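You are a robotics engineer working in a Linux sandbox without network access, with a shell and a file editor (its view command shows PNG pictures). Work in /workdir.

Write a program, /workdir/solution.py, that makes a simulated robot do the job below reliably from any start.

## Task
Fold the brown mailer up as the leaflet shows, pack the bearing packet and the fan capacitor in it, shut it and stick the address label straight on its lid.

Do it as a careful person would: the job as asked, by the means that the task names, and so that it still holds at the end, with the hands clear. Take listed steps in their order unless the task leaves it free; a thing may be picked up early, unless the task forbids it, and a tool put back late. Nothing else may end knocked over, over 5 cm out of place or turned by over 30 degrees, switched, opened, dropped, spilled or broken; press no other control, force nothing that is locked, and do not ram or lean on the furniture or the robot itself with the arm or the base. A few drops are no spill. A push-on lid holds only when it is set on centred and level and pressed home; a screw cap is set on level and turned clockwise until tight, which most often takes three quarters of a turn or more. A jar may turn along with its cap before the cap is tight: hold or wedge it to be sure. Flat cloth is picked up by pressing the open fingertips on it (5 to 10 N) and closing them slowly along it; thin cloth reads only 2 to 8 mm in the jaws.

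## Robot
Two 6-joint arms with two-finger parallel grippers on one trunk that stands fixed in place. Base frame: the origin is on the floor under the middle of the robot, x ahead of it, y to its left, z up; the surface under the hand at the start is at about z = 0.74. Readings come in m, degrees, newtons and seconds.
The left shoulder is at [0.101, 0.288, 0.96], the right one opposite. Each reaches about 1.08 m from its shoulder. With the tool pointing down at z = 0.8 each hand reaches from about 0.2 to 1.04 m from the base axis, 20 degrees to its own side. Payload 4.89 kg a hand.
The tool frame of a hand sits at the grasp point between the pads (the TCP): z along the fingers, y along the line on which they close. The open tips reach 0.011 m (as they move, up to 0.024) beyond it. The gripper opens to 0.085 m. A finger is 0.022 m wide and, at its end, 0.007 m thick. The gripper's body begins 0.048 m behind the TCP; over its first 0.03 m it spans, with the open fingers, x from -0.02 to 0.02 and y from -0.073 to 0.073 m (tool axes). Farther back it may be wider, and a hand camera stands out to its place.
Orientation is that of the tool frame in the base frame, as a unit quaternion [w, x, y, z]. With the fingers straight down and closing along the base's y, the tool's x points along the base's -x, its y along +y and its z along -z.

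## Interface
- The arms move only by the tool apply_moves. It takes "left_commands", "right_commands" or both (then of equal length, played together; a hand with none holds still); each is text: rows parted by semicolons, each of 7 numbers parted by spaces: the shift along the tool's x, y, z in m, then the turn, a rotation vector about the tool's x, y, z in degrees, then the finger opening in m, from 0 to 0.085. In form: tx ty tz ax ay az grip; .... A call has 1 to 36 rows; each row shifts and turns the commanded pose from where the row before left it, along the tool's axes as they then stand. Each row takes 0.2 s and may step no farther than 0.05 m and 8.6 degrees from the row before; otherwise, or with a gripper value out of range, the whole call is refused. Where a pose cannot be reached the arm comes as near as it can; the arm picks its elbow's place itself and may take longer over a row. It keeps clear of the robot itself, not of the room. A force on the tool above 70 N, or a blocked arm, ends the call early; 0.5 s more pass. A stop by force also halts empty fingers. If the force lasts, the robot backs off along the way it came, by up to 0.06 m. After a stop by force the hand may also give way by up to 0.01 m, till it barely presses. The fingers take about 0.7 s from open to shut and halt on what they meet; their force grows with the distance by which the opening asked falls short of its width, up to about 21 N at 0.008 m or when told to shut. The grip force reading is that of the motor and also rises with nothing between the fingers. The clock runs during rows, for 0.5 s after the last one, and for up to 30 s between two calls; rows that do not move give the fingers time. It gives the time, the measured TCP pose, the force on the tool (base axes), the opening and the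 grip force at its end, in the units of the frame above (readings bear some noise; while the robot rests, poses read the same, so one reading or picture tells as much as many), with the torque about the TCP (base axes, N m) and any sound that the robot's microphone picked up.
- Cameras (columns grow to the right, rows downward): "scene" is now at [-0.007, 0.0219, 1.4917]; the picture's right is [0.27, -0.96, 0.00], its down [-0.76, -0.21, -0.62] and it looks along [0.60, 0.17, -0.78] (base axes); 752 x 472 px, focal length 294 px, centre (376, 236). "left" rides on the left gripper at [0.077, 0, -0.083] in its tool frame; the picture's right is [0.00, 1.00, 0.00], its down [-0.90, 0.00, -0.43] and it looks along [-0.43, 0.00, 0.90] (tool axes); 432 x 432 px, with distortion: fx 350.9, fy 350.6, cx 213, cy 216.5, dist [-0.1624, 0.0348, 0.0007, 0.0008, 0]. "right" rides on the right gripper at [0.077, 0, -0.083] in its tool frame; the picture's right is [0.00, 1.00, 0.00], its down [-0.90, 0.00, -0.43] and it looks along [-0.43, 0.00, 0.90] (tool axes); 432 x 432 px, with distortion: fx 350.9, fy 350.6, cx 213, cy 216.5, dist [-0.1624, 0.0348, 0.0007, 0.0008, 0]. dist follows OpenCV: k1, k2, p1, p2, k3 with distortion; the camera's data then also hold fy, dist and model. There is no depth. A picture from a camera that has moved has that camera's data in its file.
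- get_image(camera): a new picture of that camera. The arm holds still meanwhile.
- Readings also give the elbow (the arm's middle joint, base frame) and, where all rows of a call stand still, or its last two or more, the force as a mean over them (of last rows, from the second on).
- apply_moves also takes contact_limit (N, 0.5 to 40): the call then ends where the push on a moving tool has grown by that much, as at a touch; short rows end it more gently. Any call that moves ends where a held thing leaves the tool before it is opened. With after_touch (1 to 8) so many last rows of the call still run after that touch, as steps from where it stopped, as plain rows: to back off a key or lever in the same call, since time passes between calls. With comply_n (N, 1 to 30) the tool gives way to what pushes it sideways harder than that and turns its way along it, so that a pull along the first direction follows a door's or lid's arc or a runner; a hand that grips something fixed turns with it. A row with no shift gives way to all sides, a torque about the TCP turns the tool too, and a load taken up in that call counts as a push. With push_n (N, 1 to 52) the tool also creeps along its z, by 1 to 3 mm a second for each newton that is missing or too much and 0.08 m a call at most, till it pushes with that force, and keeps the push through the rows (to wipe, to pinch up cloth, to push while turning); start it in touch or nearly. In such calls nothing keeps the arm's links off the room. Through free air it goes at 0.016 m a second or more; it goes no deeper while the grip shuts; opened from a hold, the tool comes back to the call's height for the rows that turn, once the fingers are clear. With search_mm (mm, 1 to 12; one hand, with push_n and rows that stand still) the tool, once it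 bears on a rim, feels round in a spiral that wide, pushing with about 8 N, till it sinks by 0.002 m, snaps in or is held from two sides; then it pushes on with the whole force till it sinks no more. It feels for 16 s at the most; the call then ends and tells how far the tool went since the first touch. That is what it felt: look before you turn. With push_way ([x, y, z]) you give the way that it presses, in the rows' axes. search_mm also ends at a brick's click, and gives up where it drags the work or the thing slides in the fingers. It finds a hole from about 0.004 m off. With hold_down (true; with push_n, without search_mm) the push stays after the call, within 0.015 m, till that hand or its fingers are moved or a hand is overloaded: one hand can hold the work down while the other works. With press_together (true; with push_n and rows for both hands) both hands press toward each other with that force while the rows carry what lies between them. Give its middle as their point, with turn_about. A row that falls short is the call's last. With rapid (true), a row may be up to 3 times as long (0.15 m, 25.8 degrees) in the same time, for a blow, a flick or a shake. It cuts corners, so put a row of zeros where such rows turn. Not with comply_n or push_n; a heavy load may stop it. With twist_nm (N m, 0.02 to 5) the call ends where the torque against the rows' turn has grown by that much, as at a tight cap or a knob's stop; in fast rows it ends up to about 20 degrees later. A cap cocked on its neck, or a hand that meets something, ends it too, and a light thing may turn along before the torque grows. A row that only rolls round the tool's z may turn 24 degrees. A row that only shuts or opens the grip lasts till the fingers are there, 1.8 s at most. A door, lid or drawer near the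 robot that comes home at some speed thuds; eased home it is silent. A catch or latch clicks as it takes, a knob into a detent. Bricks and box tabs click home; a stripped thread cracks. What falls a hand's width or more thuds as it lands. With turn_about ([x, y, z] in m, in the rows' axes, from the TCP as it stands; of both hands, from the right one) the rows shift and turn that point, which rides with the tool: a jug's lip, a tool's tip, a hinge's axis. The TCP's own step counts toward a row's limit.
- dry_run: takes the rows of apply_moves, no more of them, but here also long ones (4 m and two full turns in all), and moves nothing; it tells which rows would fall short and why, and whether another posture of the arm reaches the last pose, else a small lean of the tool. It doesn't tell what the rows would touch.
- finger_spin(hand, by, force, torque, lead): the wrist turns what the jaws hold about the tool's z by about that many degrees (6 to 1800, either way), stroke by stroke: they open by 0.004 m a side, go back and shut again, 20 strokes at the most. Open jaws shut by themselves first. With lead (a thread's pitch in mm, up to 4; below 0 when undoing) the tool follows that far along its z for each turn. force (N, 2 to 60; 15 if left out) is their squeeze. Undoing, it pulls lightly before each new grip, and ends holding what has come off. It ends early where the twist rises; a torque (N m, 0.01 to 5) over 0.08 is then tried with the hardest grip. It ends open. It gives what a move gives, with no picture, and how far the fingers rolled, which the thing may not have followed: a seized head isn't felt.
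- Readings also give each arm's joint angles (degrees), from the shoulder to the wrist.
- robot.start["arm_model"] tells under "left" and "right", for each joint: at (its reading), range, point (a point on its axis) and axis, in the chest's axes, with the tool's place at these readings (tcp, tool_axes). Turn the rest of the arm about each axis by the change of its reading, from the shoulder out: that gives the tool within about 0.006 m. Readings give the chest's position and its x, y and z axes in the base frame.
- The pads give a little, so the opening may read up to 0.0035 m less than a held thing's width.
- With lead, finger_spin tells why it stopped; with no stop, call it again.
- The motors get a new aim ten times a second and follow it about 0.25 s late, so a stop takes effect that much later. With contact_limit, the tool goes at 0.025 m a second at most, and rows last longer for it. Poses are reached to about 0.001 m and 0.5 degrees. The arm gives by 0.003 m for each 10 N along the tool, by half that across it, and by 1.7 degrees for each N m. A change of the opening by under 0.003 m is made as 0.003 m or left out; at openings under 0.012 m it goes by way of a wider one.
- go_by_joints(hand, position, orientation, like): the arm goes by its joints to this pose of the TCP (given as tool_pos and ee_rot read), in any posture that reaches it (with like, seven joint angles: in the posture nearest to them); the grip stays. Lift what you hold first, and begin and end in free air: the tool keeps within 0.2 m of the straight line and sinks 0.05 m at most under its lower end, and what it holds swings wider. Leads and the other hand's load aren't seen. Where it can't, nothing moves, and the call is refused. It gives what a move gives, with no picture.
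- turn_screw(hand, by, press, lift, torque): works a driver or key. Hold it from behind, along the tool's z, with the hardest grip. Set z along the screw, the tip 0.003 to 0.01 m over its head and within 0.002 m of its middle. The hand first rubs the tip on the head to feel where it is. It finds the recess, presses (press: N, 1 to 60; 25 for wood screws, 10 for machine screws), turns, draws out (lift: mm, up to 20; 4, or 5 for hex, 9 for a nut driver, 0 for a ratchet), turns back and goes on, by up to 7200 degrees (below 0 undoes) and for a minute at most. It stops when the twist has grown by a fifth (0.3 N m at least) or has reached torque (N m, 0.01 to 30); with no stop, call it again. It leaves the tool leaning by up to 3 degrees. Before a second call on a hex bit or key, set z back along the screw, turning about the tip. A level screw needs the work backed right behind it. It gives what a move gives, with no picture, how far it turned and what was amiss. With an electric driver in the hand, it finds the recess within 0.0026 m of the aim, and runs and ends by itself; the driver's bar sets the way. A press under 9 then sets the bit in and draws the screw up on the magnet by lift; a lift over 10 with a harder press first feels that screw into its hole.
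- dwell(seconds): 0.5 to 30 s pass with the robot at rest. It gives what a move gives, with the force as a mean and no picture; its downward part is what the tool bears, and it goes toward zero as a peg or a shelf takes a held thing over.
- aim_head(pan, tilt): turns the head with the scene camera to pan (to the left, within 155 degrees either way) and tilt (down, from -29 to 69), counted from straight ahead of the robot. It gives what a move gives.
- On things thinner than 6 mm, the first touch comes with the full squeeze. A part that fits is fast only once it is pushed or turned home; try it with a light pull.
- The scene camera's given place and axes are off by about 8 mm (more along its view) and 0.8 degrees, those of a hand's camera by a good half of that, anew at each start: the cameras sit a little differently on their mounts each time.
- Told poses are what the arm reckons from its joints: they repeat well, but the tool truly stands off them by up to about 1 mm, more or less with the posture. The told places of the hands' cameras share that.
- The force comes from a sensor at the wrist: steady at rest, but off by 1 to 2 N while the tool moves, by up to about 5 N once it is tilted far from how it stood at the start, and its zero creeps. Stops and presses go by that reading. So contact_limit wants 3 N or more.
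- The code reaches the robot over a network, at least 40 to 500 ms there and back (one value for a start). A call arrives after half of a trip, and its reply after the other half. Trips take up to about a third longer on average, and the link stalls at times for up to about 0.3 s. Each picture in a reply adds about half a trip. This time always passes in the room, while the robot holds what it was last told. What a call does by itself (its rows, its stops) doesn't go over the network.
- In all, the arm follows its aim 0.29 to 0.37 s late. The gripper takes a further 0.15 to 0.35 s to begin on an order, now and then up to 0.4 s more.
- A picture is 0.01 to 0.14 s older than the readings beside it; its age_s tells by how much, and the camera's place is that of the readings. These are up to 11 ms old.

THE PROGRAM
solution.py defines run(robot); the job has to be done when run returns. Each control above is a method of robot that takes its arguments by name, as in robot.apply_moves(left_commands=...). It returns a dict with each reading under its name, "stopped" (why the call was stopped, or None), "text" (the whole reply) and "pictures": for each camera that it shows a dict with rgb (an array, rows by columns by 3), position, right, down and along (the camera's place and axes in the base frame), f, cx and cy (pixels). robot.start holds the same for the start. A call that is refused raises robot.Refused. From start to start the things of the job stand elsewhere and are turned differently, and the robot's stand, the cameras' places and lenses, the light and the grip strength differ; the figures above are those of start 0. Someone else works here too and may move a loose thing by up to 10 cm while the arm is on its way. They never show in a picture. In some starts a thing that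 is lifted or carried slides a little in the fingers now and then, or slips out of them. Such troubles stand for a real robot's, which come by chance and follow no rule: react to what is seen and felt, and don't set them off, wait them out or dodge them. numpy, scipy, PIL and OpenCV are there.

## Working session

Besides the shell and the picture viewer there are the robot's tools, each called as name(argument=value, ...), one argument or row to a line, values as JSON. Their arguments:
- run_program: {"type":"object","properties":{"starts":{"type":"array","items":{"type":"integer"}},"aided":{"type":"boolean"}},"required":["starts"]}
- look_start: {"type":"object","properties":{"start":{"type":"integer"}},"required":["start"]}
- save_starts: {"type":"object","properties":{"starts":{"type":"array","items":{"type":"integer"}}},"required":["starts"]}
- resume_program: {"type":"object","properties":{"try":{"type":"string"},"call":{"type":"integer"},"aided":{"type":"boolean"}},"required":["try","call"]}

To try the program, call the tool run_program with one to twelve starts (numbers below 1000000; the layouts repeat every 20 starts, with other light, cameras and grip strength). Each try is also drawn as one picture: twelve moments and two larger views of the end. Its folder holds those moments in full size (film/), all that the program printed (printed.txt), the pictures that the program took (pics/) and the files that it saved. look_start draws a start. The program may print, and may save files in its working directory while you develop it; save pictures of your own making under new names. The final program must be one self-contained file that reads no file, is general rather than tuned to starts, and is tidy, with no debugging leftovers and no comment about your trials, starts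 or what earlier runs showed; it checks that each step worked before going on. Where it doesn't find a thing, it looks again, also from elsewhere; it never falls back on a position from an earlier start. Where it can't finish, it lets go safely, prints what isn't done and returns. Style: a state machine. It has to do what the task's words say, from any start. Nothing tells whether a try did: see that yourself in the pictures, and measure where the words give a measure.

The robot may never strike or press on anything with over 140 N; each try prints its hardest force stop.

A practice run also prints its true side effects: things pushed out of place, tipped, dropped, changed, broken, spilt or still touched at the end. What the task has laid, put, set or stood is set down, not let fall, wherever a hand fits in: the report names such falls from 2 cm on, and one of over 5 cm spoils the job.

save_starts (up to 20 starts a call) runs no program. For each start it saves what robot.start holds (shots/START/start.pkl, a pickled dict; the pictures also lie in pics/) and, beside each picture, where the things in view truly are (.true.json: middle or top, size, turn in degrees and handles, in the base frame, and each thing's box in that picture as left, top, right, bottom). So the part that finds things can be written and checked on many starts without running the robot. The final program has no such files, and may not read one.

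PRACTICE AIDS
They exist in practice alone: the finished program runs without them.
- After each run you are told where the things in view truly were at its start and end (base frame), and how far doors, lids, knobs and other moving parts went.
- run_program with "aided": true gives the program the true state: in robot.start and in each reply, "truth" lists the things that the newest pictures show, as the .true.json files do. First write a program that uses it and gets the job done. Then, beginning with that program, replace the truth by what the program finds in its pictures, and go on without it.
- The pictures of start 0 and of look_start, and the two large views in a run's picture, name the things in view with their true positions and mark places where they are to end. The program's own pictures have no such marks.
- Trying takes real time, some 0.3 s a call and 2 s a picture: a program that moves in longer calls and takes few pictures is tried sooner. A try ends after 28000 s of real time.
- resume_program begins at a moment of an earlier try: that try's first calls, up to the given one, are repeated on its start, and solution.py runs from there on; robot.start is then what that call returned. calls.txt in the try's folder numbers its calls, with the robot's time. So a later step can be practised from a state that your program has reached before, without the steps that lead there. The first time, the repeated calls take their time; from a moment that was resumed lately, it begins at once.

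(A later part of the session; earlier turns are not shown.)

run_program(
  starts=[66,61,64,65,67,68,70,71,74,75],
  aided=true,
)

```text
start 66: the program ran to its end; ended at 964 s after 496 calls; force stops 1, the hardest at 70 N; side effects: none; picture: runs/088_start66/film.png
truly, at the start (base frame, m): brown mailer middle [0.563, 0.084, 0.741], turned -29.0 degrees; bearing packet middle [0.451, 0.319, 0.749], turned -131.0 degrees; brown mailer inside top [0.565, 0.088, 0.743], turned -29.0 degrees; fan capacitor middle [0.552, 0.485, 0.749], turned 167.0 degrees; address label middle [0.51, -0.286, 0.81], turned -82.0 degrees; brown mailer left lid wing middle [0.557, 0.3, 0.741], turned to 0.0 degrees (shut 90.0, open 0.0); brown mailer left back ear middle [0.501, 0.224, 0.741], turned to 0.0 degrees (shut 90.0, open 0.0); brown mailer lid middle [0.653, 0.245, 0.741], turned to -0.0 degrees (shut 90.0, open 0.0); brown mailer tuck flap middle [0.695, 0.322, 0.741], turned to -0.0 degrees (shut 90.0, open 0.0); brown mailer back wall middle [0.608, 0.166, 0.741], turned to -0.0 degrees (shut 90.0, open 0.0); brown mailer left wall top middle [0.419, 0.164, 0.741], turned to 0.0 degrees (shut 90.0, open 0.0); brown mailer left outer wall middle [0.45, 0.147, 0.741], turned to 0.0 degrees (shut 90.0, open 0.0); brown mailer left inner wall middle [0.389, 0.181, 0.741], turned to 0.0 degrees (shut 90.0, open 0.0); label feeder middle [0.565, -0.278, 0.792], turned -82.0 degrees; brown mailer right front ear middle [0.626, -0.055, 0.741], turned to -0.0 degrees (shut 90.0, open 0.0); brown mailer right lid wing middle [0.75, 0.193, 0.741], turned to 0.0 degrees (shut 90.0, open 0.0)
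truly, at the end (base frame, m): address label middle [0.51, -0.286, 0.81], turned -82.0 degrees; label feeder middle [0.565, -0.278, 0.792], turned -82.0 degrees; brown mailer left wall top middle [0.549, 0.182, 0.805], turned to 83.7 degrees (shut 90.0, open 0.0); brown mailer left outer wall middle [0.549, 0.186, 0.773], turned to 89.6 degrees (shut 90.0, open 0.0); brown mailer left inner wall middle [0.549, 0.178, 0.774], turned to 95.6 degrees (shut 90.0, open 0.0); brown mailer left lid wing middle [0.549, 0.174, 0.779], turned to 89.0 degrees (shut 90.0, open 0.0)
truly, parts that move: brown mailer left lid wing turns from 90 (shut) to 0 (open) degrees: 0 at the start, 0 to 93.4 on the way, 89 at the end; brown mailer left back ear turns from 90 (shut) to 0 (open) degrees: 0 at the start, -37.7 to 142 on the way, 89.6 at the end; brown mailer lid turns from 90 (shut) to 0 (open) degrees: -0 at the start, -0 to 91 on the way, 91 at the end; brown mailer tuck flap turns from 90 (shut) to 0 (open) degrees: -0 at the start, -0 to 108 on the way, 88.6 at the end; brown mailer back wall turns from 90 (shut) to 0 (open) degrees: -0 at the start, -0.5 to 150.6 on the way, 91.2 at the end; brown mailer left wall top turns from 90 (shut) to 0 (open) degrees: 0 at the start, 0 to 97.8 on the way, 83.7 at the end; brown mailer left outer wall turns from 90 (shut) to 0 (open) degrees: 0 at the start, 0 to 90.3 on the way, 89.6 at the end; brown mailer left inner wall turns from 90 (shut) to 0 (open) degrees: 0 at the start, 0 to 97.8 on the way, 95.6 at the end
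bring_to_edge: the bearing packet is not in the fingers
peel_label: the right hand did not reach its place
peel_label: the right hand did not reach its place
peel_label: the right hand did not reach its place
peel_label: the right hand did not reach its place
peel_label: the right hand did not reach its place
Gave up at 'peel_label'. Not done: labelling.

start 61: the program ran to its end; ended at 857 s after 431 calls; force stops 0; side effects: none; picture: runs/088_start61/film.png
truly, at the start (base frame, m): brown mailer middle [0.728, 0.023, 0.741], turned 26.0 degrees; bearing packet middle [0.544, 0.485, 0.749], turned 132.0 degrees; brown mailer inside top [0.727, 0.027, 0.743], turned 26.0 degrees; fan capacitor middle [0.737, 0.407, 0.749], turned -172.0 degrees; address label middle [0.585, -0.279, 0.81], turned -124.0 degrees; brown mailer left inner wall middle [0.55, -0.065, 0.741], turned to 0.0 degrees (shut 90.0, open 0.0); brown mailer left wall top middle [0.581, -0.05, 0.741], turned to 0.0 degrees (shut 90.0, open 0.0); brown mailer left front ear middle [0.659, -0.113, 0.741], turned to -0.0 degrees (shut 90.0, open 0.0); brown mailer left outer wall middle [0.612, -0.034, 0.741], turned to 0.0 degrees (shut 90.0, open 0.0); label feeder middle [0.63, -0.31, 0.792], turned -124.0 degrees; brown mailer left back ear middle [0.578, 0.051, 0.741], turned to 0.0 degrees (shut 90.0, open 0.0); brown mailer tuck flap middle [0.608, 0.267, 0.741], turned to -0.0 degrees (shut 90.0, open 0.0); brown mailer front wall middle [0.77, -0.06, 0.741], turned to 0.0 degrees (shut 90.0, open 0.0); brown mailer lid middle [0.647, 0.189, 0.741], turned to -0.0 degrees (shut 90.0, open 0.0); brown mailer left lid wing middle [0.547, 0.141, 0.741], turned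 to 0.0 degrees (shut 90.0, open 0.0); brown mailer back wall middle [0.687, 0.107, 0.741], turned to -0.0 degrees (shut 90.0, open 0.0)
truly, at the end (base frame, m): address label middle [0.546, 0.06, 0.804], turned -90.0 degrees; label feeder middle [0.63, -0.31, 0.792], turned -124.0 degrees; brown mailer left wall top middle [0.55, 0.178, 0.805], turned to 82.7 degrees (shut 90.0, open 0.0); brown mailer left outer wall middle [0.549, 0.182, 0.773], turned to 89.6 degrees (shut 90.0, open 0.0); brown mailer left inner wall middle [0.55, 0.174, 0.774], turned to 96.6 degrees (shut 90.0, open 0.0); brown mailer left lid wing middle [0.55, 0.17, 0.779], turned to 89.0 degrees (shut 90.0, open 0.0)
truly, parts that move: brown mailer left inner wall turns from 90 (shut) to 0 (open) degrees: 0 at the start, 0 to 101.5 on the way, 96.6 at the end; brown mailer left wall top turns from 90 (shut) to 0 (open) degrees: 0 at the start, 0 to 95.8 on the way, 82.7 at the end; brown mailer left front ear turns from 90 (shut) to 0 (open) degrees: -0 at the start, -28.4 to 143.4 on the way, 89.5 at the end; brown mailer left outer wall turns from 90 (shut) to 0 (open) degrees: 0 at the start, 0 to 90.4 on the way, 89.6 at the end; brown mailer left back ear turns from 90 (shut) to 0 (open) degrees: 0 at the start, -33.6 to 143.7 on the way, 89.6 at the end; brown mailer tuck flap turns from 90 (shut) to 0 (open) degrees: -0 at the start, -0 to 107.3 on the way, 88.2 at the end; brown mailer front wall turns from 90 (shut) to 0 (open) degrees: 0 at the start, -0.7 to 147.1 on the way, 89.4 at the end; brown mailer lid turns from 90 (shut) to 0 (open) degrees: -0 at the start, -0 to 91.3 on the way, 91.3 at the end

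start 64: the program ran to its end; ended at 976 s after 413 calls; force stops 0; side effects: none; picture: runs/088_start64/film.png
truly, at the start (base frame, m): brown mailer middle [0.741, 0.093, 0.741], turned -165.0 degrees; bearing packet middle [0.665, 0.408, 0.749], turned -1.0 degrees; brown mailer inside top [0.742, 0.089, 0.743], turned -165.0 degrees; fan capacitor middle [0.781, 0.328, 0.749], turned 121.0 degrees; address label middle [0.806, -0.261, 0.81], turned -127.0 degrees; brown mailer right lid wing middle [0.683, -0.115, 0.741], turned to 0.0 degrees (shut 90.0, open 0.0); brown mailer right back ear middle [0.647, -0.028, 0.741], turned to 0.0 degrees (shut 90.0, open 0.0); brown mailer right wall top middle [0.581, 0.05, 0.741], turned to 0.0 degrees (shut 90.0, open 0.0); brown mailer right outer wall middle [0.615, 0.059, 0.741], turned to -0.0 degrees (shut 90.0, open 0.0); brown mailer right inner wall middle [0.548, 0.041, 0.741], turned to -0.0 degrees (shut 90.0, open 0.0); brown mailer lid middle [0.789, -0.085, 0.741], turned to -0.0 degrees (shut 90.0, open 0.0); brown mailer back wall middle [0.765, 0.003, 0.741], turned to -0.0 degrees (shut 90.0, open 0.0); brown mailer tuck flap middle [0.812, -0.17, 0.741], turned to -0.0 degrees (shut 90.0, open 0.0); brown mailer right front ear middle [0.598, 0.149, 0.741], turned to -0.0 degrees (shut 90.0, open 0.0); brown mailer left lid wing middle [0.896, -0.057, 0.741], turned to 0.0 degrees (shut 90.0, open 0.0); label feeder middle [0.85, -0.294, 0.792], turned -127.0 degrees
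truly, at the end (base frame, m): address label middle [0.64, 0.065, 0.804], turned -90.0 degrees; brown mailer left wall top middle [0.64, 0.184, 0.805], turned to 83.7 degrees (shut 90.0, open 0.0)
truly, parts that move: brown mailer right lid wing turns from 90 (shut) to 0 (open) degrees: 0 at the start, 0 to 94.7 on the way, 89 at the end; brown mailer right back ear turns from 90 (shut) to 0 (open) degrees: 0 at the start, -31.6 to 143.9 on the way, 89.5 at the end; brown mailer right wall top turns from 90 (shut) to 0 (open) degrees: 0 at the start, 0 to 99.5 on the way, 83.6 at the end; brown mailer right outer wall turns from 90 (shut) to 0 (open) degrees: -0 at the start, -0.2 to 90.4 on the way, 89.6 at the end; brown mailer right inner wall turns from 90 (shut) to 0 (open) degrees: -0 at the start, -0 to 99.2 on the way, 95.7 at the end; brown mailer lid turns from 90 (shut) to 0 (open) degrees: -0 at the start, -0 to 91.3 on the way, 91.3 at the end; brown mailer back wall turns from 90 (shut) to 0 (open) degrees: -0 at the start, -0.5 to 149 on the way, 90.9 at the end; brown mailer tuck flap turns from 90 (shut) to 0 (open) degrees: -0 at the start, -0 to 106.3 on the way, 88.2 at the end
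pack: the bearing packet is not where it was

start 65: the program ran to its end; ended at 856 s after 413 calls; force stops 0; side effects: none; picture: runs/088_start65/film.png
truly, at the start (base frame, m): brown mailer middle [0.65, 0.256, 0.741], turned -100.0 degrees; bearing packet middle [0.669, 0.552, 0.749], turned -132.0 degrees; brown mailer inside top [0.654, 0.256, 0.743], turned -100.0 degrees; fan capacitor middle [0.881, 0.46, 0.749], turned 125.0 degrees; address label middle [0.792, -0.137, 0.81], turned -97.0 degrees; brown mailer left front ear middle [0.581, 0.393, 0.741], turned to -0.0 degrees (shut 90.0, open 0.0); brown mailer front wall middle [0.558, 0.273, 0.741], turned to 0.0 degrees (shut 90.0, open 0.0); brown mailer left outer wall middle [0.672, 0.384, 0.741], turned to 0.0 degrees (shut 90.0, open 0.0); brown mailer right inner wall middle [0.615, 0.06, 0.741], turned to 0.0 degrees (shut 90.0, open 0.0); brown mailer left wall top middle [0.679, 0.419, 0.741], turned to 0.0 degrees (shut 90.0, open 0.0); brown mailer left inner wall middle [0.685, 0.452, 0.741], turned to 0.0 degrees (shut 90.0, open 0.0); brown mailer right wall top middle [0.621, 0.094, 0.741], turned to 0.0 degrees (shut 90.0, open 0.0); brown mailer right outer wall middle [0.627, 0.128, 0.741], turned to 0.0 degrees (shut 90.0, open 0.0); brown mailer right front ear middle [0.538, 0.152, 0.741], turned to -0.0 degrees (shut 90.0, open 0.0); brown mailer right back ear middle [0.719, 0.12, 0.741], turned to 0.0 degrees (shut 90.0, open 0.0); brown mailer left back ear middle [0.761, 0.361, 0.741], turned to 0.0 degrees (shut 90.0, open 0.0)
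truly, at the end (base frame, m): address label middle [0.587, 0.07, 0.804], turned -92.0 degrees; brown mailer left wall top middle [0.587, 0.187, 0.805], turned to 82.5 degrees (shut 90.0, open 0.0); brown mailer left outer wall middle [0.587, 0.19, 0.773], turned to 89.6 degrees (shut 90.0, open 0.0); brown mailer left inner wall middle [0.587, 0.183, 0.774], turned to 96.8 degrees (shut 90.0, open 0.0); brown mailer left lid wing middle [0.588, 0.179, 0.779], turned to 89.0 degrees (shut 90.0, open 0.0)
truly, parts that move: brown mailer left front ear turns from 90 (shut) to 0 (open) degrees: -0 at the start, -34.3 to 143.6 on the way, 89.5 at the end; brown mailer front wall turns from 90 (shut) to 0 (open) degrees: 0 at the start, -0.8 to 148.4 on the way, 89.4 at the end; brown mailer left outer wall turns from 90 (shut) to 0 (open) degrees: 0 at the start, 0 to 90.4 on the way, 89.6 at the end; brown mailer right inner wall turns from 90 (shut) to 0 (open) degrees: 0 at the start, 0 to 109.6 on the way, 96.4 at the end; brown mailer left wall top turns from 90 (shut) to 0 (open) degrees: 0 at the start, 0 to 97.8 on the way, 82.5 at the end; brown mailer left inner wall turns from 90 (shut) to 0 (open) degrees: 0 at the start, 0 to 109.2 on the way, 96.8 at the end; brown mailer right wall top turns from 90 (shut) to 0 (open) degrees: 0 at the start, 0 to 98.6 on the way, 82.9 at the end; brown mailer right outer wall turns from 90 (shut) to 0 (open) degrees: 0 at the start, -0.2 to 90.1 on the way, 89.6 at the end

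start 67: the program ran to its end; ended at 941 s after 452 calls; force stops 0; side effects: none; picture: runs/088_start67/film.png
truly, at the start (base frame, m): brown mailer middle [0.665, -0.043, 0.741], turned -73.0 degrees; bearing packet middle [0.923, 0.271, 0.749], turned -76.0 degrees; brown mailer inside top [0.669, -0.042, 0.743], turned -73.0 degrees; fan capacitor middle [0.816, 0.325, 0.749], turned 50.0 degrees; address label middle [0.926, -0.406, 0.81], turned -61.0 degrees; brown mailer left inner wall middle [0.609, 0.148, 0.741], turned to 0.0 degrees (shut 90.0, open 0.0); brown mailer left wall top middle [0.618, 0.115, 0.741], turned to 0.0 degrees (shut 90.0, open 0.0); brown mailer left outer wall middle [0.628, 0.082, 0.741], turned to 0.0 degrees (shut 90.0, open 0.0); brown mailer left back ear middle [0.718, 0.1, 0.741], turned to 0.0 degrees (shut 90.0, open 0.0); brown mailer right front ear middle [0.612, -0.186, 0.741], turned to -0.0 degrees (shut 90.0, open 0.0); brown mailer left front ear middle [0.543, 0.048, 0.741], turned to -0.0 degrees (shut 90.0, open 0.0); brown mailer left lid wing middle [0.812, 0.116, 0.741], turned to 0.0 degrees (shut 90.0, open 0.0); brown mailer right outer wall middle [0.702, -0.168, 0.741], turned to 0.0 degrees (shut 90.0, open 0.0); brown mailer front wall middle [0.576, -0.069, 0.741], turned to 0.0 degrees (shut 90.0, open 0.0); brown mailer right wall top middle [0.712, -0.201, 0.741], turned to 0.0 degrees (shut 90.0, open 0.0); brown mailer right inner wall middle [0.722, -0.234, 0.741], turned to 0.0 degrees (shut 90.0, open 0.0)
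truly, at the end (base frame, m): address label middle [0.641, 0.065, 0.804], turned -90.0 degrees; brown mailer left wall top middle [0.64, 0.181, 0.805], turned to 82.7 degrees (shut 90.0, open 0.0)
truly, parts that move: brown mailer left inner wall turns from 90 (shut) to 0 (open) degrees: 0 at the start, 0 to 101 on the way, 96.6 at the end; brown mailer left wall top turns from 90 (shut) to 0 (open) degrees: 0 at the start, 0 to 95.1 on the way, 82.7 at the end; brown mailer left outer wall turns from 90 (shut) to 0 (open) degrees: 0 at the start, 0 to 90.2 on the way, 89.6 at the end; brown mailer left back ear turns from 90 (shut) to 0 (open) degrees: 0 at the start, -33.1 to 141.4 on the way, 89.6 at the end; brown mailer right front ear turns from 90 (shut) to 0 (open) degrees: -0 at the start, -37.9 to 143.7 on the way, 89.5 at the end; brown mailer left front ear turns from 90 (shut) to 0 (open) degrees: -0 at the start, -37.9 to 143.3 on the way, 89.5 at the end; brown mailer left lid wing turns from 90 (shut) to 0 (open) degrees: 0 at the start, 0 to 94.9 on the way, 89 at the end; brown mailer right outer wall turns from 90 (shut) to 0 (open) degrees: 0 at the start, -0.2 to 90.4 on the way, 89.6 at the end
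bring_to_edge: the fan capacitor is not in the fingers
pack: the fan capacitor is not in the fingers

start 68: the program ran to its end; ended at 907 s after 402 calls; force stops 0; side effects: none; picture: runs/088_start68/film.png
truly, at the start (base frame, m): brown mailer middle [0.635, 0.062, 0.741], turned -103.0 degrees; bearing packet middle [0.93, 0.15, 0.749], turned -27.0 degrees; brown mailer inside top [0.638, 0.062, 0.743], turned -103.0 degrees; fan capacitor middle [0.868, 0.31, 0.749], turned -43.0 degrees; address label middle [0.825, -0.233, 0.81], turned -87.0 degrees; brown mailer right inner wall middle [0.59, -0.132, 0.741], turned to 0.0 degrees (shut 90.0, open 0.0); brown mailer right wall top middle [0.598, -0.098, 0.741], turned to 0.0 degrees (shut 90.0, open 0.0); brown mailer right outer wall middle [0.606, -0.064, 0.741], turned to 0.0 degrees (shut 90.0, open 0.0); brown mailer right front ear middle [0.518, -0.036, 0.741], turned to -0.0 degrees (shut 90.0, open 0.0); brown mailer right back ear middle [0.697, -0.077, 0.741], turned to 0.0 degrees (shut 90.0, open 0.0); brown mailer left inner wall middle [0.679, 0.257, 0.741], turned to 0.0 degrees (shut 90.0, open 0.0); brown mailer front wall middle [0.544, 0.083, 0.741], turned to 0.0 degrees (shut 90.0, open 0.0); brown mailer left wall top middle [0.671, 0.223, 0.741], turned to 0.0 degrees (shut 90.0, open 0.0); brown mailer right lid wing middle [0.791, -0.086, 0.741], turned to 0.0 degrees (shut 90.0, open 0.0); brown mailer left outer wall middle [0.664, 0.189, 0.741], turned to 0.0 degrees (shut 90.0, open 0.0); brown mailer back wall middle [0.725, 0.042, 0.741], turned to -0.0 degrees (shut 90.0, open 0.0)
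truly, at the end (base frame, m): address label middle [0.591, 0.072, 0.804], turned -91.0 degrees; brown mailer left wall top middle [0.591, 0.189, 0.805], turned to 82.4 degrees (shut 90.0, open 0.0); brown mailer left outer wall middle [0.591, 0.193, 0.773], turned to 89.6 degrees (shut 90.0, open 0.0); brown mailer left inner wall middle [0.591, 0.186, 0.774], turned to 96.9 degrees (shut 90.0, open 0.0); brown mailer left lid wing middle [0.592, 0.182, 0.779], turned to 89.0 degrees (shut 90.0, open 0.0)
truly, parts that move: brown mailer right inner wall turns from 90 (shut) to 0 (open) degrees: 0 at the start, 0 to 99.4 on the way, 96.2 at the end; brown mailer right wall top turns from 90 (shut) to 0 (open) degrees: 0 at the start, 0 to 99.7 on the way, 83.2 at the end; brown mailer right outer wall turns from 90 (shut) to 0 (open) degrees: 0 at the start, -0.2 to 90.4 on the way, 89.6 at the end; brown mailer right front ear turns from 90 (shut) to 0 (open) degrees: -0 at the start, -38.6 to 143 on the way, 89.5 at the end; brown mailer right back ear turns from 90 (shut) to 0 (open) degrees: 0 at the start, -33.1 to 144.1 on the way, 89.5 at the end; brown mailer left inner wall turns from 90 (shut) to 0 (open) degrees: 0 at the start, 0 to 99.2 on the way, 96.9 at the end; brown mailer front wall turns from 90 (shut) to 0 (open) degrees: 0 at the start, -1.3 to 149.4 on the way, 89.4 at the end; brown mailer left wall top turns from 90 (shut) to 0 (open) degrees: 0 at the start, 0 to 98.4 on the way, 82.4 at the end

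start 70: the program ran to its end; ended at 944 s after 401 calls; force stops 0; side effects: none; picture: runs/088_start70/film.png
truly, at the start (base frame, m): brown mailer middle [0.713, 0.056, 0.741], turned -124.0 degrees; bearing packet middle [0.62, 0.395, 0.749], turned 1.0 degrees; brown mailer inside top [0.717, 0.054, 0.743], turned -124.0 degrees; fan capacitor middle [0.784, 0.376, 0.749], turned 58.0 degrees; address label middle [0.882, -0.254, 0.81], turned -64.0 degrees; brown mailer right inner wall middle [0.601, -0.108, 0.741], turned to 0.0 degrees (shut 90.0, open 0.0); brown mailer right wall top middle [0.62, -0.08, 0.741], turned to 0.0 degrees (shut 90.0, open 0.0); brown mailer right outer wall middle [0.64, -0.051, 0.741], turned to 0.0 degrees (shut 90.0, open 0.0); brown mailer right front ear middle [0.569, 0.007, 0.741], turned to -0.0 degrees (shut 90.0, open 0.0); brown mailer right back ear middle [0.72, -0.097, 0.741], turned to 0.0 degrees (shut 90.0, open 0.0); brown mailer left front ear middle [0.707, 0.209, 0.741], turned to -0.0 degrees (shut 90.0, open 0.0); brown mailer right lid wing middle [0.804, -0.14, 0.741], turned to 0.0 degrees (shut 90.0, open 0.0); brown mailer front wall middle [0.637, 0.108, 0.741], turned to 0.0 degrees (shut 90.0, open 0.0); brown mailer left inner wall middle [0.826, 0.221, 0.741], turned to 0.0 degrees (shut 90.0, open 0.0); brown mailer left wall top middle [0.806, 0.192, 0.741], turned to 0.0 degrees (shut 90.0, open 0.0); brown mailer left outer wall middle [0.787, 0.164, 0.741], turned to 0.0 degrees (shut 90.0, open 0.0)
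truly, at the end (base frame, m): address label middle [0.882, -0.254, 0.81], turned -64.0 degrees; brown mailer left wall top middle [0.639, 0.179, 0.805], turned to 82.8 degrees (shut 90.0, open 0.0)
truly, parts that move: brown mailer right inner wall turns from 90 (shut) to 0 (open) degrees: 0 at the start, 0 to 99.3 on the way, 97.1 at the end; brown mailer right wall top turns from 90 (shut) to 0 (open) degrees: 0 at the start, 0 to 99.7 on the way, 82.2 at the end; brown mailer right outer wall turns from 90 (shut) to 0 (open) degrees: 0 at the start, -0.2 to 90.4 on the way, 89.6 at the end; brown mailer right front ear turns from 90 (shut) to 0 (open) degrees: -0 at the start, -28.8 to 145.7 on the way, 89.5 at the end; brown mailer right back ear turns from 90 (shut) to 0 (open) degrees: 0 at the start, -31.9 to 144.7 on the way, 89.6 at the end; brown mailer left front ear turns from 90 (shut) to 0 (open) degrees: -0 at the start, -28.8 to 144.2 on the way, 89.5 at the end; brown mailer right lid wing turns from 90 (shut) to 0 (open) degrees: 0 at the start, 0 to 95.2 on the way, 89 at the end; brown mailer front wall turns from 90 (shut) to 0 (open) degrees: 0 at the start, -0.9 to 147.2 on the way, 89.2 at the end
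peel_label: the label has been moved
peel_label: the label has been moved
peel_label: the label has been moved
peel_label: the label has been moved
peel_label: the label has been moved
Gave up at 'peel_label'. Not done: labelling.

start 71: the program ran to its end; ended at 928 s after 403 calls; force stops 0; side effects: none; picture: runs/088_start71/film.png
truly, at the start (base frame, m): brown mailer middle [0.603, 0.013, 0.741], turned -73.0 degrees; bearing packet middle [0.604, 0.372, 0.749], turned -109.0 degrees; brown mailer inside top [0.606, 0.014, 0.743], turned -73.0 degrees; fan capacitor middle [0.642, 0.256, 0.749], turned -84.0 degrees; address label middle [0.807, -0.191, 0.81], turned -68.0 degrees; brown mailer left inner wall middle [0.546, 0.204, 0.741], turned to 0.0 degrees (shut 90.0, open 0.0); brown mailer left wall top middle [0.556, 0.171, 0.741], turned to 0.0 degrees (shut 90.0, open 0.0); brown mailer right front ear middle [0.55, -0.13, 0.741], turned to -0.0 degrees (shut 90.0, open 0.0); brown mailer left back ear middle [0.656, 0.156, 0.741], turned to 0.0 degrees (shut 90.0, open 0.0); brown mailer left outer wall middle [0.566, 0.138, 0.741], turned to 0.0 degrees (shut 90.0, open 0.0); brown mailer right wall top middle [0.65, -0.145, 0.741], turned to 0.0 degrees (shut 90.0, open 0.0); brown mailer right inner wall middle [0.659, -0.178, 0.741], turned to 0.0 degrees (shut 90.0, open 0.0); brown mailer right outer wall middle [0.64, -0.112, 0.741], turned to 0.0 degrees (shut 90.0, open 0.0); brown mailer left lid wing middle [0.749, 0.172, 0.741], turned to 0.0 degrees (shut 90.0, open 0.0); brown mailer front wall middle [0.514, -0.013, 0.741], turned to 0.0 degrees (shut 90.0, open 0.0); brown mailer left front ear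 middle [0.48, 0.104, 0.741], turned to -0.0 degrees (shut 90.0, open 0.0)
truly, at the end (base frame, m): address label middle [0.551, 0.066, 0.804], turned -90.0 degrees; brown mailer left wall top middle [0.551, 0.185, 0.805], turned to 81.6 degrees (shut 90.0, open 0.0); brown mailer left outer wall middle [0.551, 0.188, 0.773], turned to 89.6 degrees (shut 90.0, open 0.0); brown mailer left inner wall middle [0.551, 0.181, 0.774], turned to 97.7 degrees (shut 90.0, open 0.0); brown mailer left lid wing middle [0.552, 0.177, 0.779], turned to 89.0 degrees (shut 90.0, open 0.0)
truly, parts that move: brown mailer left inner wall turns from 90 (shut) to 0 (open) degrees: 0 at the start, 0 to 102.7 on the way, 97.7 at the end; brown mailer left wall top turns from 90 (shut) to 0 (open) degrees: 0 at the start, 0 to 91.3 on the way, 81.6 at the end; brown mailer right front ear turns from 90 (shut) to 0 (open) degrees: -0 at the start, -27.9 to 143 on the way, 89.5 at the end; brown mailer left back ear turns from 90 (shut) to 0 (open) degrees: 0 at the start, -29.9 to 143.2 on the way, 89.6 at the end; brown mailer left outer wall turns from 90 (shut) to 0 (open) degrees: 0 at the start, 0 to 90.4 on the way, 89.6 at the end; brown mailer right wall top turns from 90 (shut) to 0 (open) degrees: 0 at the start, 0 to 99.4 on the way, 82.3 at the end; brown mailer right inner wall turns from 90 (shut) to 0 (open) degrees: 0 at the start, 0 to 99.5 on the way, 97 at the end; brown mailer right outer wall turns from 90 (shut) to 0 (open) degrees: 0 at the start, -0.2 to 90.4 on the way, 89.6 at the end

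start 74: the program ran to its end; ended at 1047 s after 440 calls; force stops 0; side effects: none; picture: runs/088_start74/film.png
truly, at the start (base frame, m): brown mailer middle [0.699, -0.147, 0.741], turned 73.0 degrees; bearing packet middle [0.567, 0.123, 0.749], turned 88.0 degrees; brown mailer inside top [0.696, -0.146, 0.743], turned 73.0 degrees; fan capacitor middle [0.724, 0.217, 0.749], turned -34.0 degrees; address label middle [0.809, -0.424, 0.81], turned -83.0 degrees; brown mailer left back ear middle [0.576, -0.238, 0.741], turned to 0.0 degrees (shut 90.0, open 0.0); brown mailer left lid wing middle [0.49, -0.199, 0.741], turned to 0.0 degrees (shut 90.0, open 0.0); brown mailer left inner wall middle [0.642, -0.338, 0.741], turned to 0.0 degrees (shut 90.0, open 0.0); brown mailer left wall top middle [0.652, -0.305, 0.741], turned to 0.0 degrees (shut 90.0, open 0.0); brown mailer left outer wall middle [0.662, -0.272, 0.741], turned to 0.0 degrees (shut 90.0, open 0.0); brown mailer back wall middle [0.61, -0.12, 0.741], turned to -0.0 degrees (shut 90.0, open 0.0); brown mailer lid middle [0.523, -0.094, 0.741], turned to -0.0 degrees (shut 90.0, open 0.0); brown mailer right back ear middle [0.647, -0.004, 0.741], turned to 0.0 degrees (shut 90.0, open 0.0); brown mailer right lid wing middle [0.554, 0.012, 0.741], turned to 0.0 degrees (shut 90.0, open 0.0); brown mailer right inner wall middle [0.757, 0.043, 0.741], turned to 0.0 degrees (shut 90.0, open 0.0); brown mailer right wall top middle [0.747, 0.011, 0.741], turned to 0.0 degrees (shut 90.0, open 0.0)
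truly, at the end (base frame, m): address label middle [0.554, 0.067, 0.804], turned -90.0 degrees; brown mailer left wall top middle [0.552, 0.184, 0.805], turned to 82.8 degrees (shut 90.0, open 0.0); brown mailer left outer wall middle [0.552, 0.187, 0.773], turned to 89.6 degrees (shut 90.0, open 0.0); brown mailer left inner wall middle [0.552, 0.18, 0.774], turned to 96.5 degrees (shut 90.0, open 0.0); brown mailer left lid wing middle [0.553, 0.176, 0.779], turned to 89.0 degrees (shut 90.0, open 0.0)
truly, parts that move: brown mailer left back ear turns from 90 (shut) to 0 (open) degrees: 0 at the start, -30.1 to 142.6 on the way, 89.6 at the end; brown mailer left lid wing turns from 90 (shut) to 0 (open) degrees: 0 at the start, 0 to 94 on the way, 89 at the end; brown mailer left inner wall turns from 90 (shut) to 0 (open) degrees: 0 at the start, -0.1 to 99.6 on the way, 96.5 at the end; brown mailer left wall top turns from 90 (shut) to 0 (open) degrees: 0 at the start, 0 to 98.1 on the way, 82.8 at the end; brown mailer left outer wall turns from 90 (shut) to 0 (open) degrees: 0 at the start, 0 to 90.4 on the way, 89.6 at the end; brown mailer back wall turns from 90 (shut) to 0 (open) degrees: -0 at the start, -0.5 to 148.7 on the way, 90.9 at the end; brown mailer lid turns from 90 (shut) to 0 (open) degrees: -0 at the start, -0 to 91.3 on the way, 91.3 at the end; brown mailer right back ear turns from 90 (shut) to 0 (open) degrees: 0 at the start, -30.1 to 144.7 on the way, 89.6 at the end

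start 75: the program ran to its end; ended at 957 s after 434 calls; force stops 0; side effects: none; picture: runs/088_start75/film.png
truly, at the start (base frame, m): brown mailer middle [0.631, 0.03, 0.741], turned -115.0 degrees; bearing packet middle [0.618, 0.33, 0.749], turned -152.0 degrees; brown mailer inside top [0.634, 0.028, 0.743], turned -115.0 degrees; fan capacitor middle [0.727, 0.376, 0.749], turned 120.0 degrees; address label middle [0.748, -0.281, 0.81], turned -81.0 degrees; brown mailer right inner wall middle [0.546, -0.15, 0.741], turned to 0.0 degrees (shut 90.0, open 0.0); brown mailer right wall top middle [0.561, -0.119, 0.741], turned to 0.0 degrees (shut 90.0, open 0.0); brown mailer right outer wall middle [0.576, -0.088, 0.741], turned to 0.0 degrees (shut 90.0, open 0.0); brown mailer right front ear middle [0.496, -0.042, 0.741], turned to -0.0 degrees (shut 90.0, open 0.0); brown mailer right back ear middle [0.662, -0.12, 0.741], turned to 0.0 degrees (shut 90.0, open 0.0); brown mailer left inner wall middle [0.715, 0.21, 0.741], turned to 0.0 degrees (shut 90.0, open 0.0); brown mailer left front ear middle [0.6, 0.18, 0.741], turned to -0.0 degrees (shut 90.0, open 0.0); brown mailer right lid wing middle [0.752, -0.149, 0.741], turned to 0.0 degrees (shut 90.0, open 0.0); brown mailer left wall top middle [0.701, 0.179, 0.741], turned to 0.0 degrees (shut 90.0, open 0.0); brown mailer front wall middle [0.547, 0.069, 0.741], turned to 0.0 degrees (shut 90.0, open 0.0); brown mailer back wall middle [0.715, -0.009, 0.741], turned to -0.0 degrees (shut 90.0, open 0.0)
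truly, at the end (base frame, m): address label middle [0.589, 0.063, 0.804], turned -91.0 degrees; brown mailer left wall top middle [0.59, 0.182, 0.805], turned to 82.1 degrees (shut 90.0, open 0.0); brown mailer left outer wall middle [0.59, 0.185, 0.773], turned to 89.6 degrees (shut 90.0, open 0.0); brown mailer left inner wall middle [0.59, 0.178, 0.774], turned to 97.2 degrees (shut 90.0, open 0.0); brown mailer left lid wing middle [0.591, 0.174, 0.779], turned to 89.0 degrees (shut 90.0, open 0.0)
truly, parts that move: brown mailer right inner wall turns from 90 (shut) to 0 (open) degrees: 0 at the start, 0 to 99.2 on the way, 96.6 at the end; brown mailer right wall top turns from 90 (shut) to 0 (open) degrees: 0 at the start, 0 to 99.8 on the way, 82.7 at the end; brown mailer right outer wall turns from 90 (shut) to 0 (open) degrees: 0 at the start, -0.2 to 90.4 on the way, 89.6 at the end; brown mailer right front ear turns from 90 (shut) to 0 (open) degrees: -0 at the start, -38.4 to 144.9 on the way, 89.5 at the end; brown mailer right back ear turns from 90 (shut) to 0 (open) degrees: 0 at the start, -30 to 145.2 on the way, 89.6 at the end; brown mailer left inner wall turns from 90 (shut) to 0 (open) degrees: 0 at the start, 0 to 106.3 on the way, 97.2 at the end; brown mailer left front ear turns from 90 (shut) to 0 (open) degrees: -0 at the start, -38.4 to 141.7 on the way, 89.5 at the end; brown mailer right lid wing turns from 90 (shut) to 0 (open) degrees: 0 at the start, 0 to 94.6 on the way, 89 at the end
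pack: the bearing packet is not in the fingers
pack: the bearing packet is not in the fingers
```

```bash
cd /workdir; dev/r 088 | cut -c1-170; for n in 66 70; do grep -A14 "STATE peel_label" runs/088_start$n/log.txt | head -16 | cut -c1-290; done
```

```text
== 088_start61
   SEEN stuck label -2.6,-22.2,0.4 true -4.0,-23.0,0.0
   SEEN stuck label -2.6,-21.8,0.2 true -4.0,-23.0,0.0
bring_to_edge x4, fold_ears x2, fold_side_wall x2, pack x3, END done  {} calls 431 pics 103
== 088_start64
TROUBLE pack the bearing packet is not where it was
   SEEN stuck label 0.4,-22.0,0.0 true -1.0,-24.0,0.0
   SEEN stuck label 0.5,-22.1,-0.3 true -1.0,-24.0,0.0
bring_to_edge x2, fold_ears x2, fold_side_wall x2, pack x4, END done  {'pack': 1} calls 413 pics 98
== 088_start65
   SEEN stuck label 1.3,-21.9,-1.1 true -1.0,-22.0,-2.0
   SEEN stuck label 1.4,-23.0,-1.0 true -1.0,-22.0,-2.0
bring_to_edge x3, fold_ears x2, fold_side_wall x2, pack x3, END done  {} calls 413 pics 96
== 088_start66
TROUBLE bring_to_edge the bearing packet is not in the fingers
#373 [774] peel_label:1667 SHORT right hand out of reach, approached as far as the arm can: row 17 (row 17: the arm would meet the 
#374 [775] peel_label:1667 SHORT right hand out of reach, approached as far as the arm can: row 1 (row 1: the arm would meet the ro
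#375 [776] peel_label:1667 SHORT right hand out of reach, approached as far as the arm can: row 1 (row 1: the arm would meet the rob
#376 [777] peel_label:1667 SHORT right hand out of reach, approached as far as the arm can: row 1 (row 1: the arm would meet the rob
#377 [778] peel_label:1667 SHORT right hand out of reach, approached as far as the arm can: row 1 (row 1: the arm would meet the rob
#378 [779] peel_label:1667 SHORT right hand out of reach, approached as far as the arm can: row 1 (row 1: the arm would meet the rob
#76 [130] slide:1142 l:75.8,159.2,-0.4 F=0,0,1 r:-77.7,-157.2,-0.3 F=-1,1,2 STOP stopped in row 2 (left hand): the force on the tool passed its limit a | mailer@491,110,2
bring_to_edge x4, fold_ears x2, fold_side_wall x2, pack x3, peel_label x5, END peel_label  {'bring_to_edge': 1, 'peel_label': 5} calls 496 pics 112
== 088_start67
#16 [24] look_for_label:980 SHORT right hand out of reach, approached as far as the arm can: row 12 (row 12: joint 3 at its end (1 i
#17 [25] look_for_label:980 SHORT right hand out of reach, approached as far as the arm can: row 1 (row 1: joint 3 at its end (1 is 
#18 [26] look_for_label:980 SHORT right hand out of reach, approached as far as the arm can: row 1 (row 1: joint 3 at its end (1 is
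TROUBLE bring_to_edge the fan capacitor is not in the fingers
TROUBLE pack the fan capacitor is not in the fingers
   SEEN stuck label 1.8,-19.3,-0.1 true 0.0,-21.0,0.0
   SEEN stuck label 1.9,-20.0,-0.3 true 1.0,-21.0,0.0
bring_to_edge x4, fold_ears x2, fold_side_wall x2, pack x4, END done  {'bring_to_edge': 1, 'pack': 1} calls 452 pics 111
== 088_start68
   SEEN stuck label 1.4,-22.2,-0.3 true -1.0,-22.0,-1.0
   SEEN stuck label 1.4,-22.9,-0.2 true -1.0,-22.0,-1.0
bring_to_edge x3, fold_ears x2, fold_side_wall x2, pack x3, END done  {} calls 402 pics 95
== 088_start70
TROUBLE peel_label the label has been moved
bring_to_edge x2, fold_ears x2, fold_side_wall x2, pack x3, peel_label x5, END peel_label  {'peel_label': 5} calls 401 pics 104
== 088_start71
   SEEN stuck label -0.9,-22.5,0.2 true -1.4,-24.0,-1.0
   SEEN stuck label -0.5,-22.0,-0.4 true -1.4,-24.0,-1.0
bring_to_edge x3, fold_ears x2, fold_side_wall x2, pack x3, END done  {} calls 403 pics 96
== 088_start74
   SEEN stuck label 2.3,-20.1,-0.3 true 1.0,-22.0,0.0
   SEEN stuck label 2.4,-20.8,0.4 true 1.0,-22.0,0.0
bring_to_edge x4, fold_ears x2, fold_side_wall x2, pack x3, END done  {} calls 440 pics 102
== 088_start75
TROUBLE pack the bearing packet is not in the fingers
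   SEEN stuck label 0.8,-20.7,-0.9 true -3.0,-24.0,-1.0
   SEEN stuck label 0.9,-21.5,-0.0 true -2.0,-24.0,-1.0
bring_to_edge x2, fold_ears x2, fold_side_wall x2, pack x5, END done  {'pack': 2} calls 434 pics 105
STATE peel_label call 366
#367 [768] look_for_label:980 r:-103.0,-369.1,274.0 F=0,1,-0 w=85.0
#368 [768] look_for_label:981 pic right
   SEEN find_label address label 508.7,-285.0,7.9 err -1.3,1.0,-0.1
#369 [768] can_follow:595 dry right hand would fall short: row 1, 2, 3, 4 (row 1: the arm would meet the robot
#370 [768] can_follow:595 dry right hand would fall short: row 1, 2, 3, 4 (row 1: the arm would meet the robot
#371 [768] can_follow:595 dry right hand would fall short: row 3, 4 (row 3: the arm would meet the robot's bod
#372 [768] can_follow:595 dry right hand would fall short: row 1, 2, 3, 4 (row 1: the arm would meet the robot
#373 [774] peel_label:1667 r:-120.4,-376.4,188.0 F=-0,1,-1 w=34.0 SHORT right hand out of reach, approached as far as the arm can: row 17 (row 17: the arm would meet the robot's body; short by 0.003 m and 3.0 degrees)
#374 [775] peel_label:1667 r:-120.4,-376.3,188.0 F=-0,1,-1 w=34.0 SHORT right hand out of reach, approached as far as the arm can: row 1 (row 1: the arm would meet the robot's body; short by 0.005 m and 5.0 degrees)
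#375 [776] peel_label:1667 r:-120.4,-376.3,188.0 F=0,0,-1 w=34.0 SHORT right hand out of reach, approached as far as the arm can: row 1 (row 1: the arm would meet the robot's body; short by 0.005 m and 5.0 degrees)
#376 [777] peel_label:1667 r:-120.4,-376.3,188.0 F=0,0,-1 w=34.0 SHORT right hand out of reach, approached as far as the arm can: row 1 (row 1: the arm would meet the robot's body; short by 0.005 m and 5.0 degrees)
#377 [778] peel_label:1667 r:-120.4,-376.3,188.0 F=0,0,-1 w=34.0 SHORT right hand out of reach, approached as far as the arm can: row 1 (row 1: the arm would meet the robot's body; short by 0.005 m and 5.0 degrees)
#378 [779] peel_label:1667 r:-120.4,-376.3,188.0 F=0,0,-1 w=34.0 SHORT right hand out of reach, approached as far as the arm can: row 1 (row 1: the arm would meet the robot's body; short by 0.005 m and 6.0 degrees)
#379 [780] peel_label:1667 r:-120.4,-376.3,188.0 F=0,0,-1 w=34.0 SHORT right hand out of reach, approached as far as the arm can: row 1 (row 1: the arm would meet the robot's body; short by 0.005 m and 6.0 degrees)
--
STATE peel_label call 320
#321 [756] look_for_label:980 r:179.1,-337.0,273.7 F=-1,-0,0 w=84.8
#322 [756] look_for_label:981 pic right
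   SEEN find_label address label 882.0,-251.7,26.1 err -0.0,2.3,0.1
#323 [756] can_follow:595 dry every row is in reach
#324 [764] peel_label:1667 r:160.6,-375.9,129.9 F=-4,-1,-1 w=34.1
#325 [764] peel_label:1668 pic right
TROUBLE peel_label the label has been moved
#326 [767] let_go:861 r:159.1,-376.5,130.9 F=-4,-1,-1 w=48.1
#327 [768] let_go:862 r:159.4,-376.9,161.0 F=-4,-1,-1 w=48.1
#328 [774] stand_aside:906 r:-164.0,-600.1,290.1 F=-1,-0,0 w=84.8
#329 [776] let_go:861 l:16.8,169.9,313.1 F=1,-0,0 w=85.0
#330 [778] let_go:862 l:16.8,169.9,343.4 F=1,-0,-0 w=85.0
#331 [782] stand_aside:906 l:-152.4,437.3,291.3 F=1,-1,0 w=85.0
STATE inspect call 331
--
```

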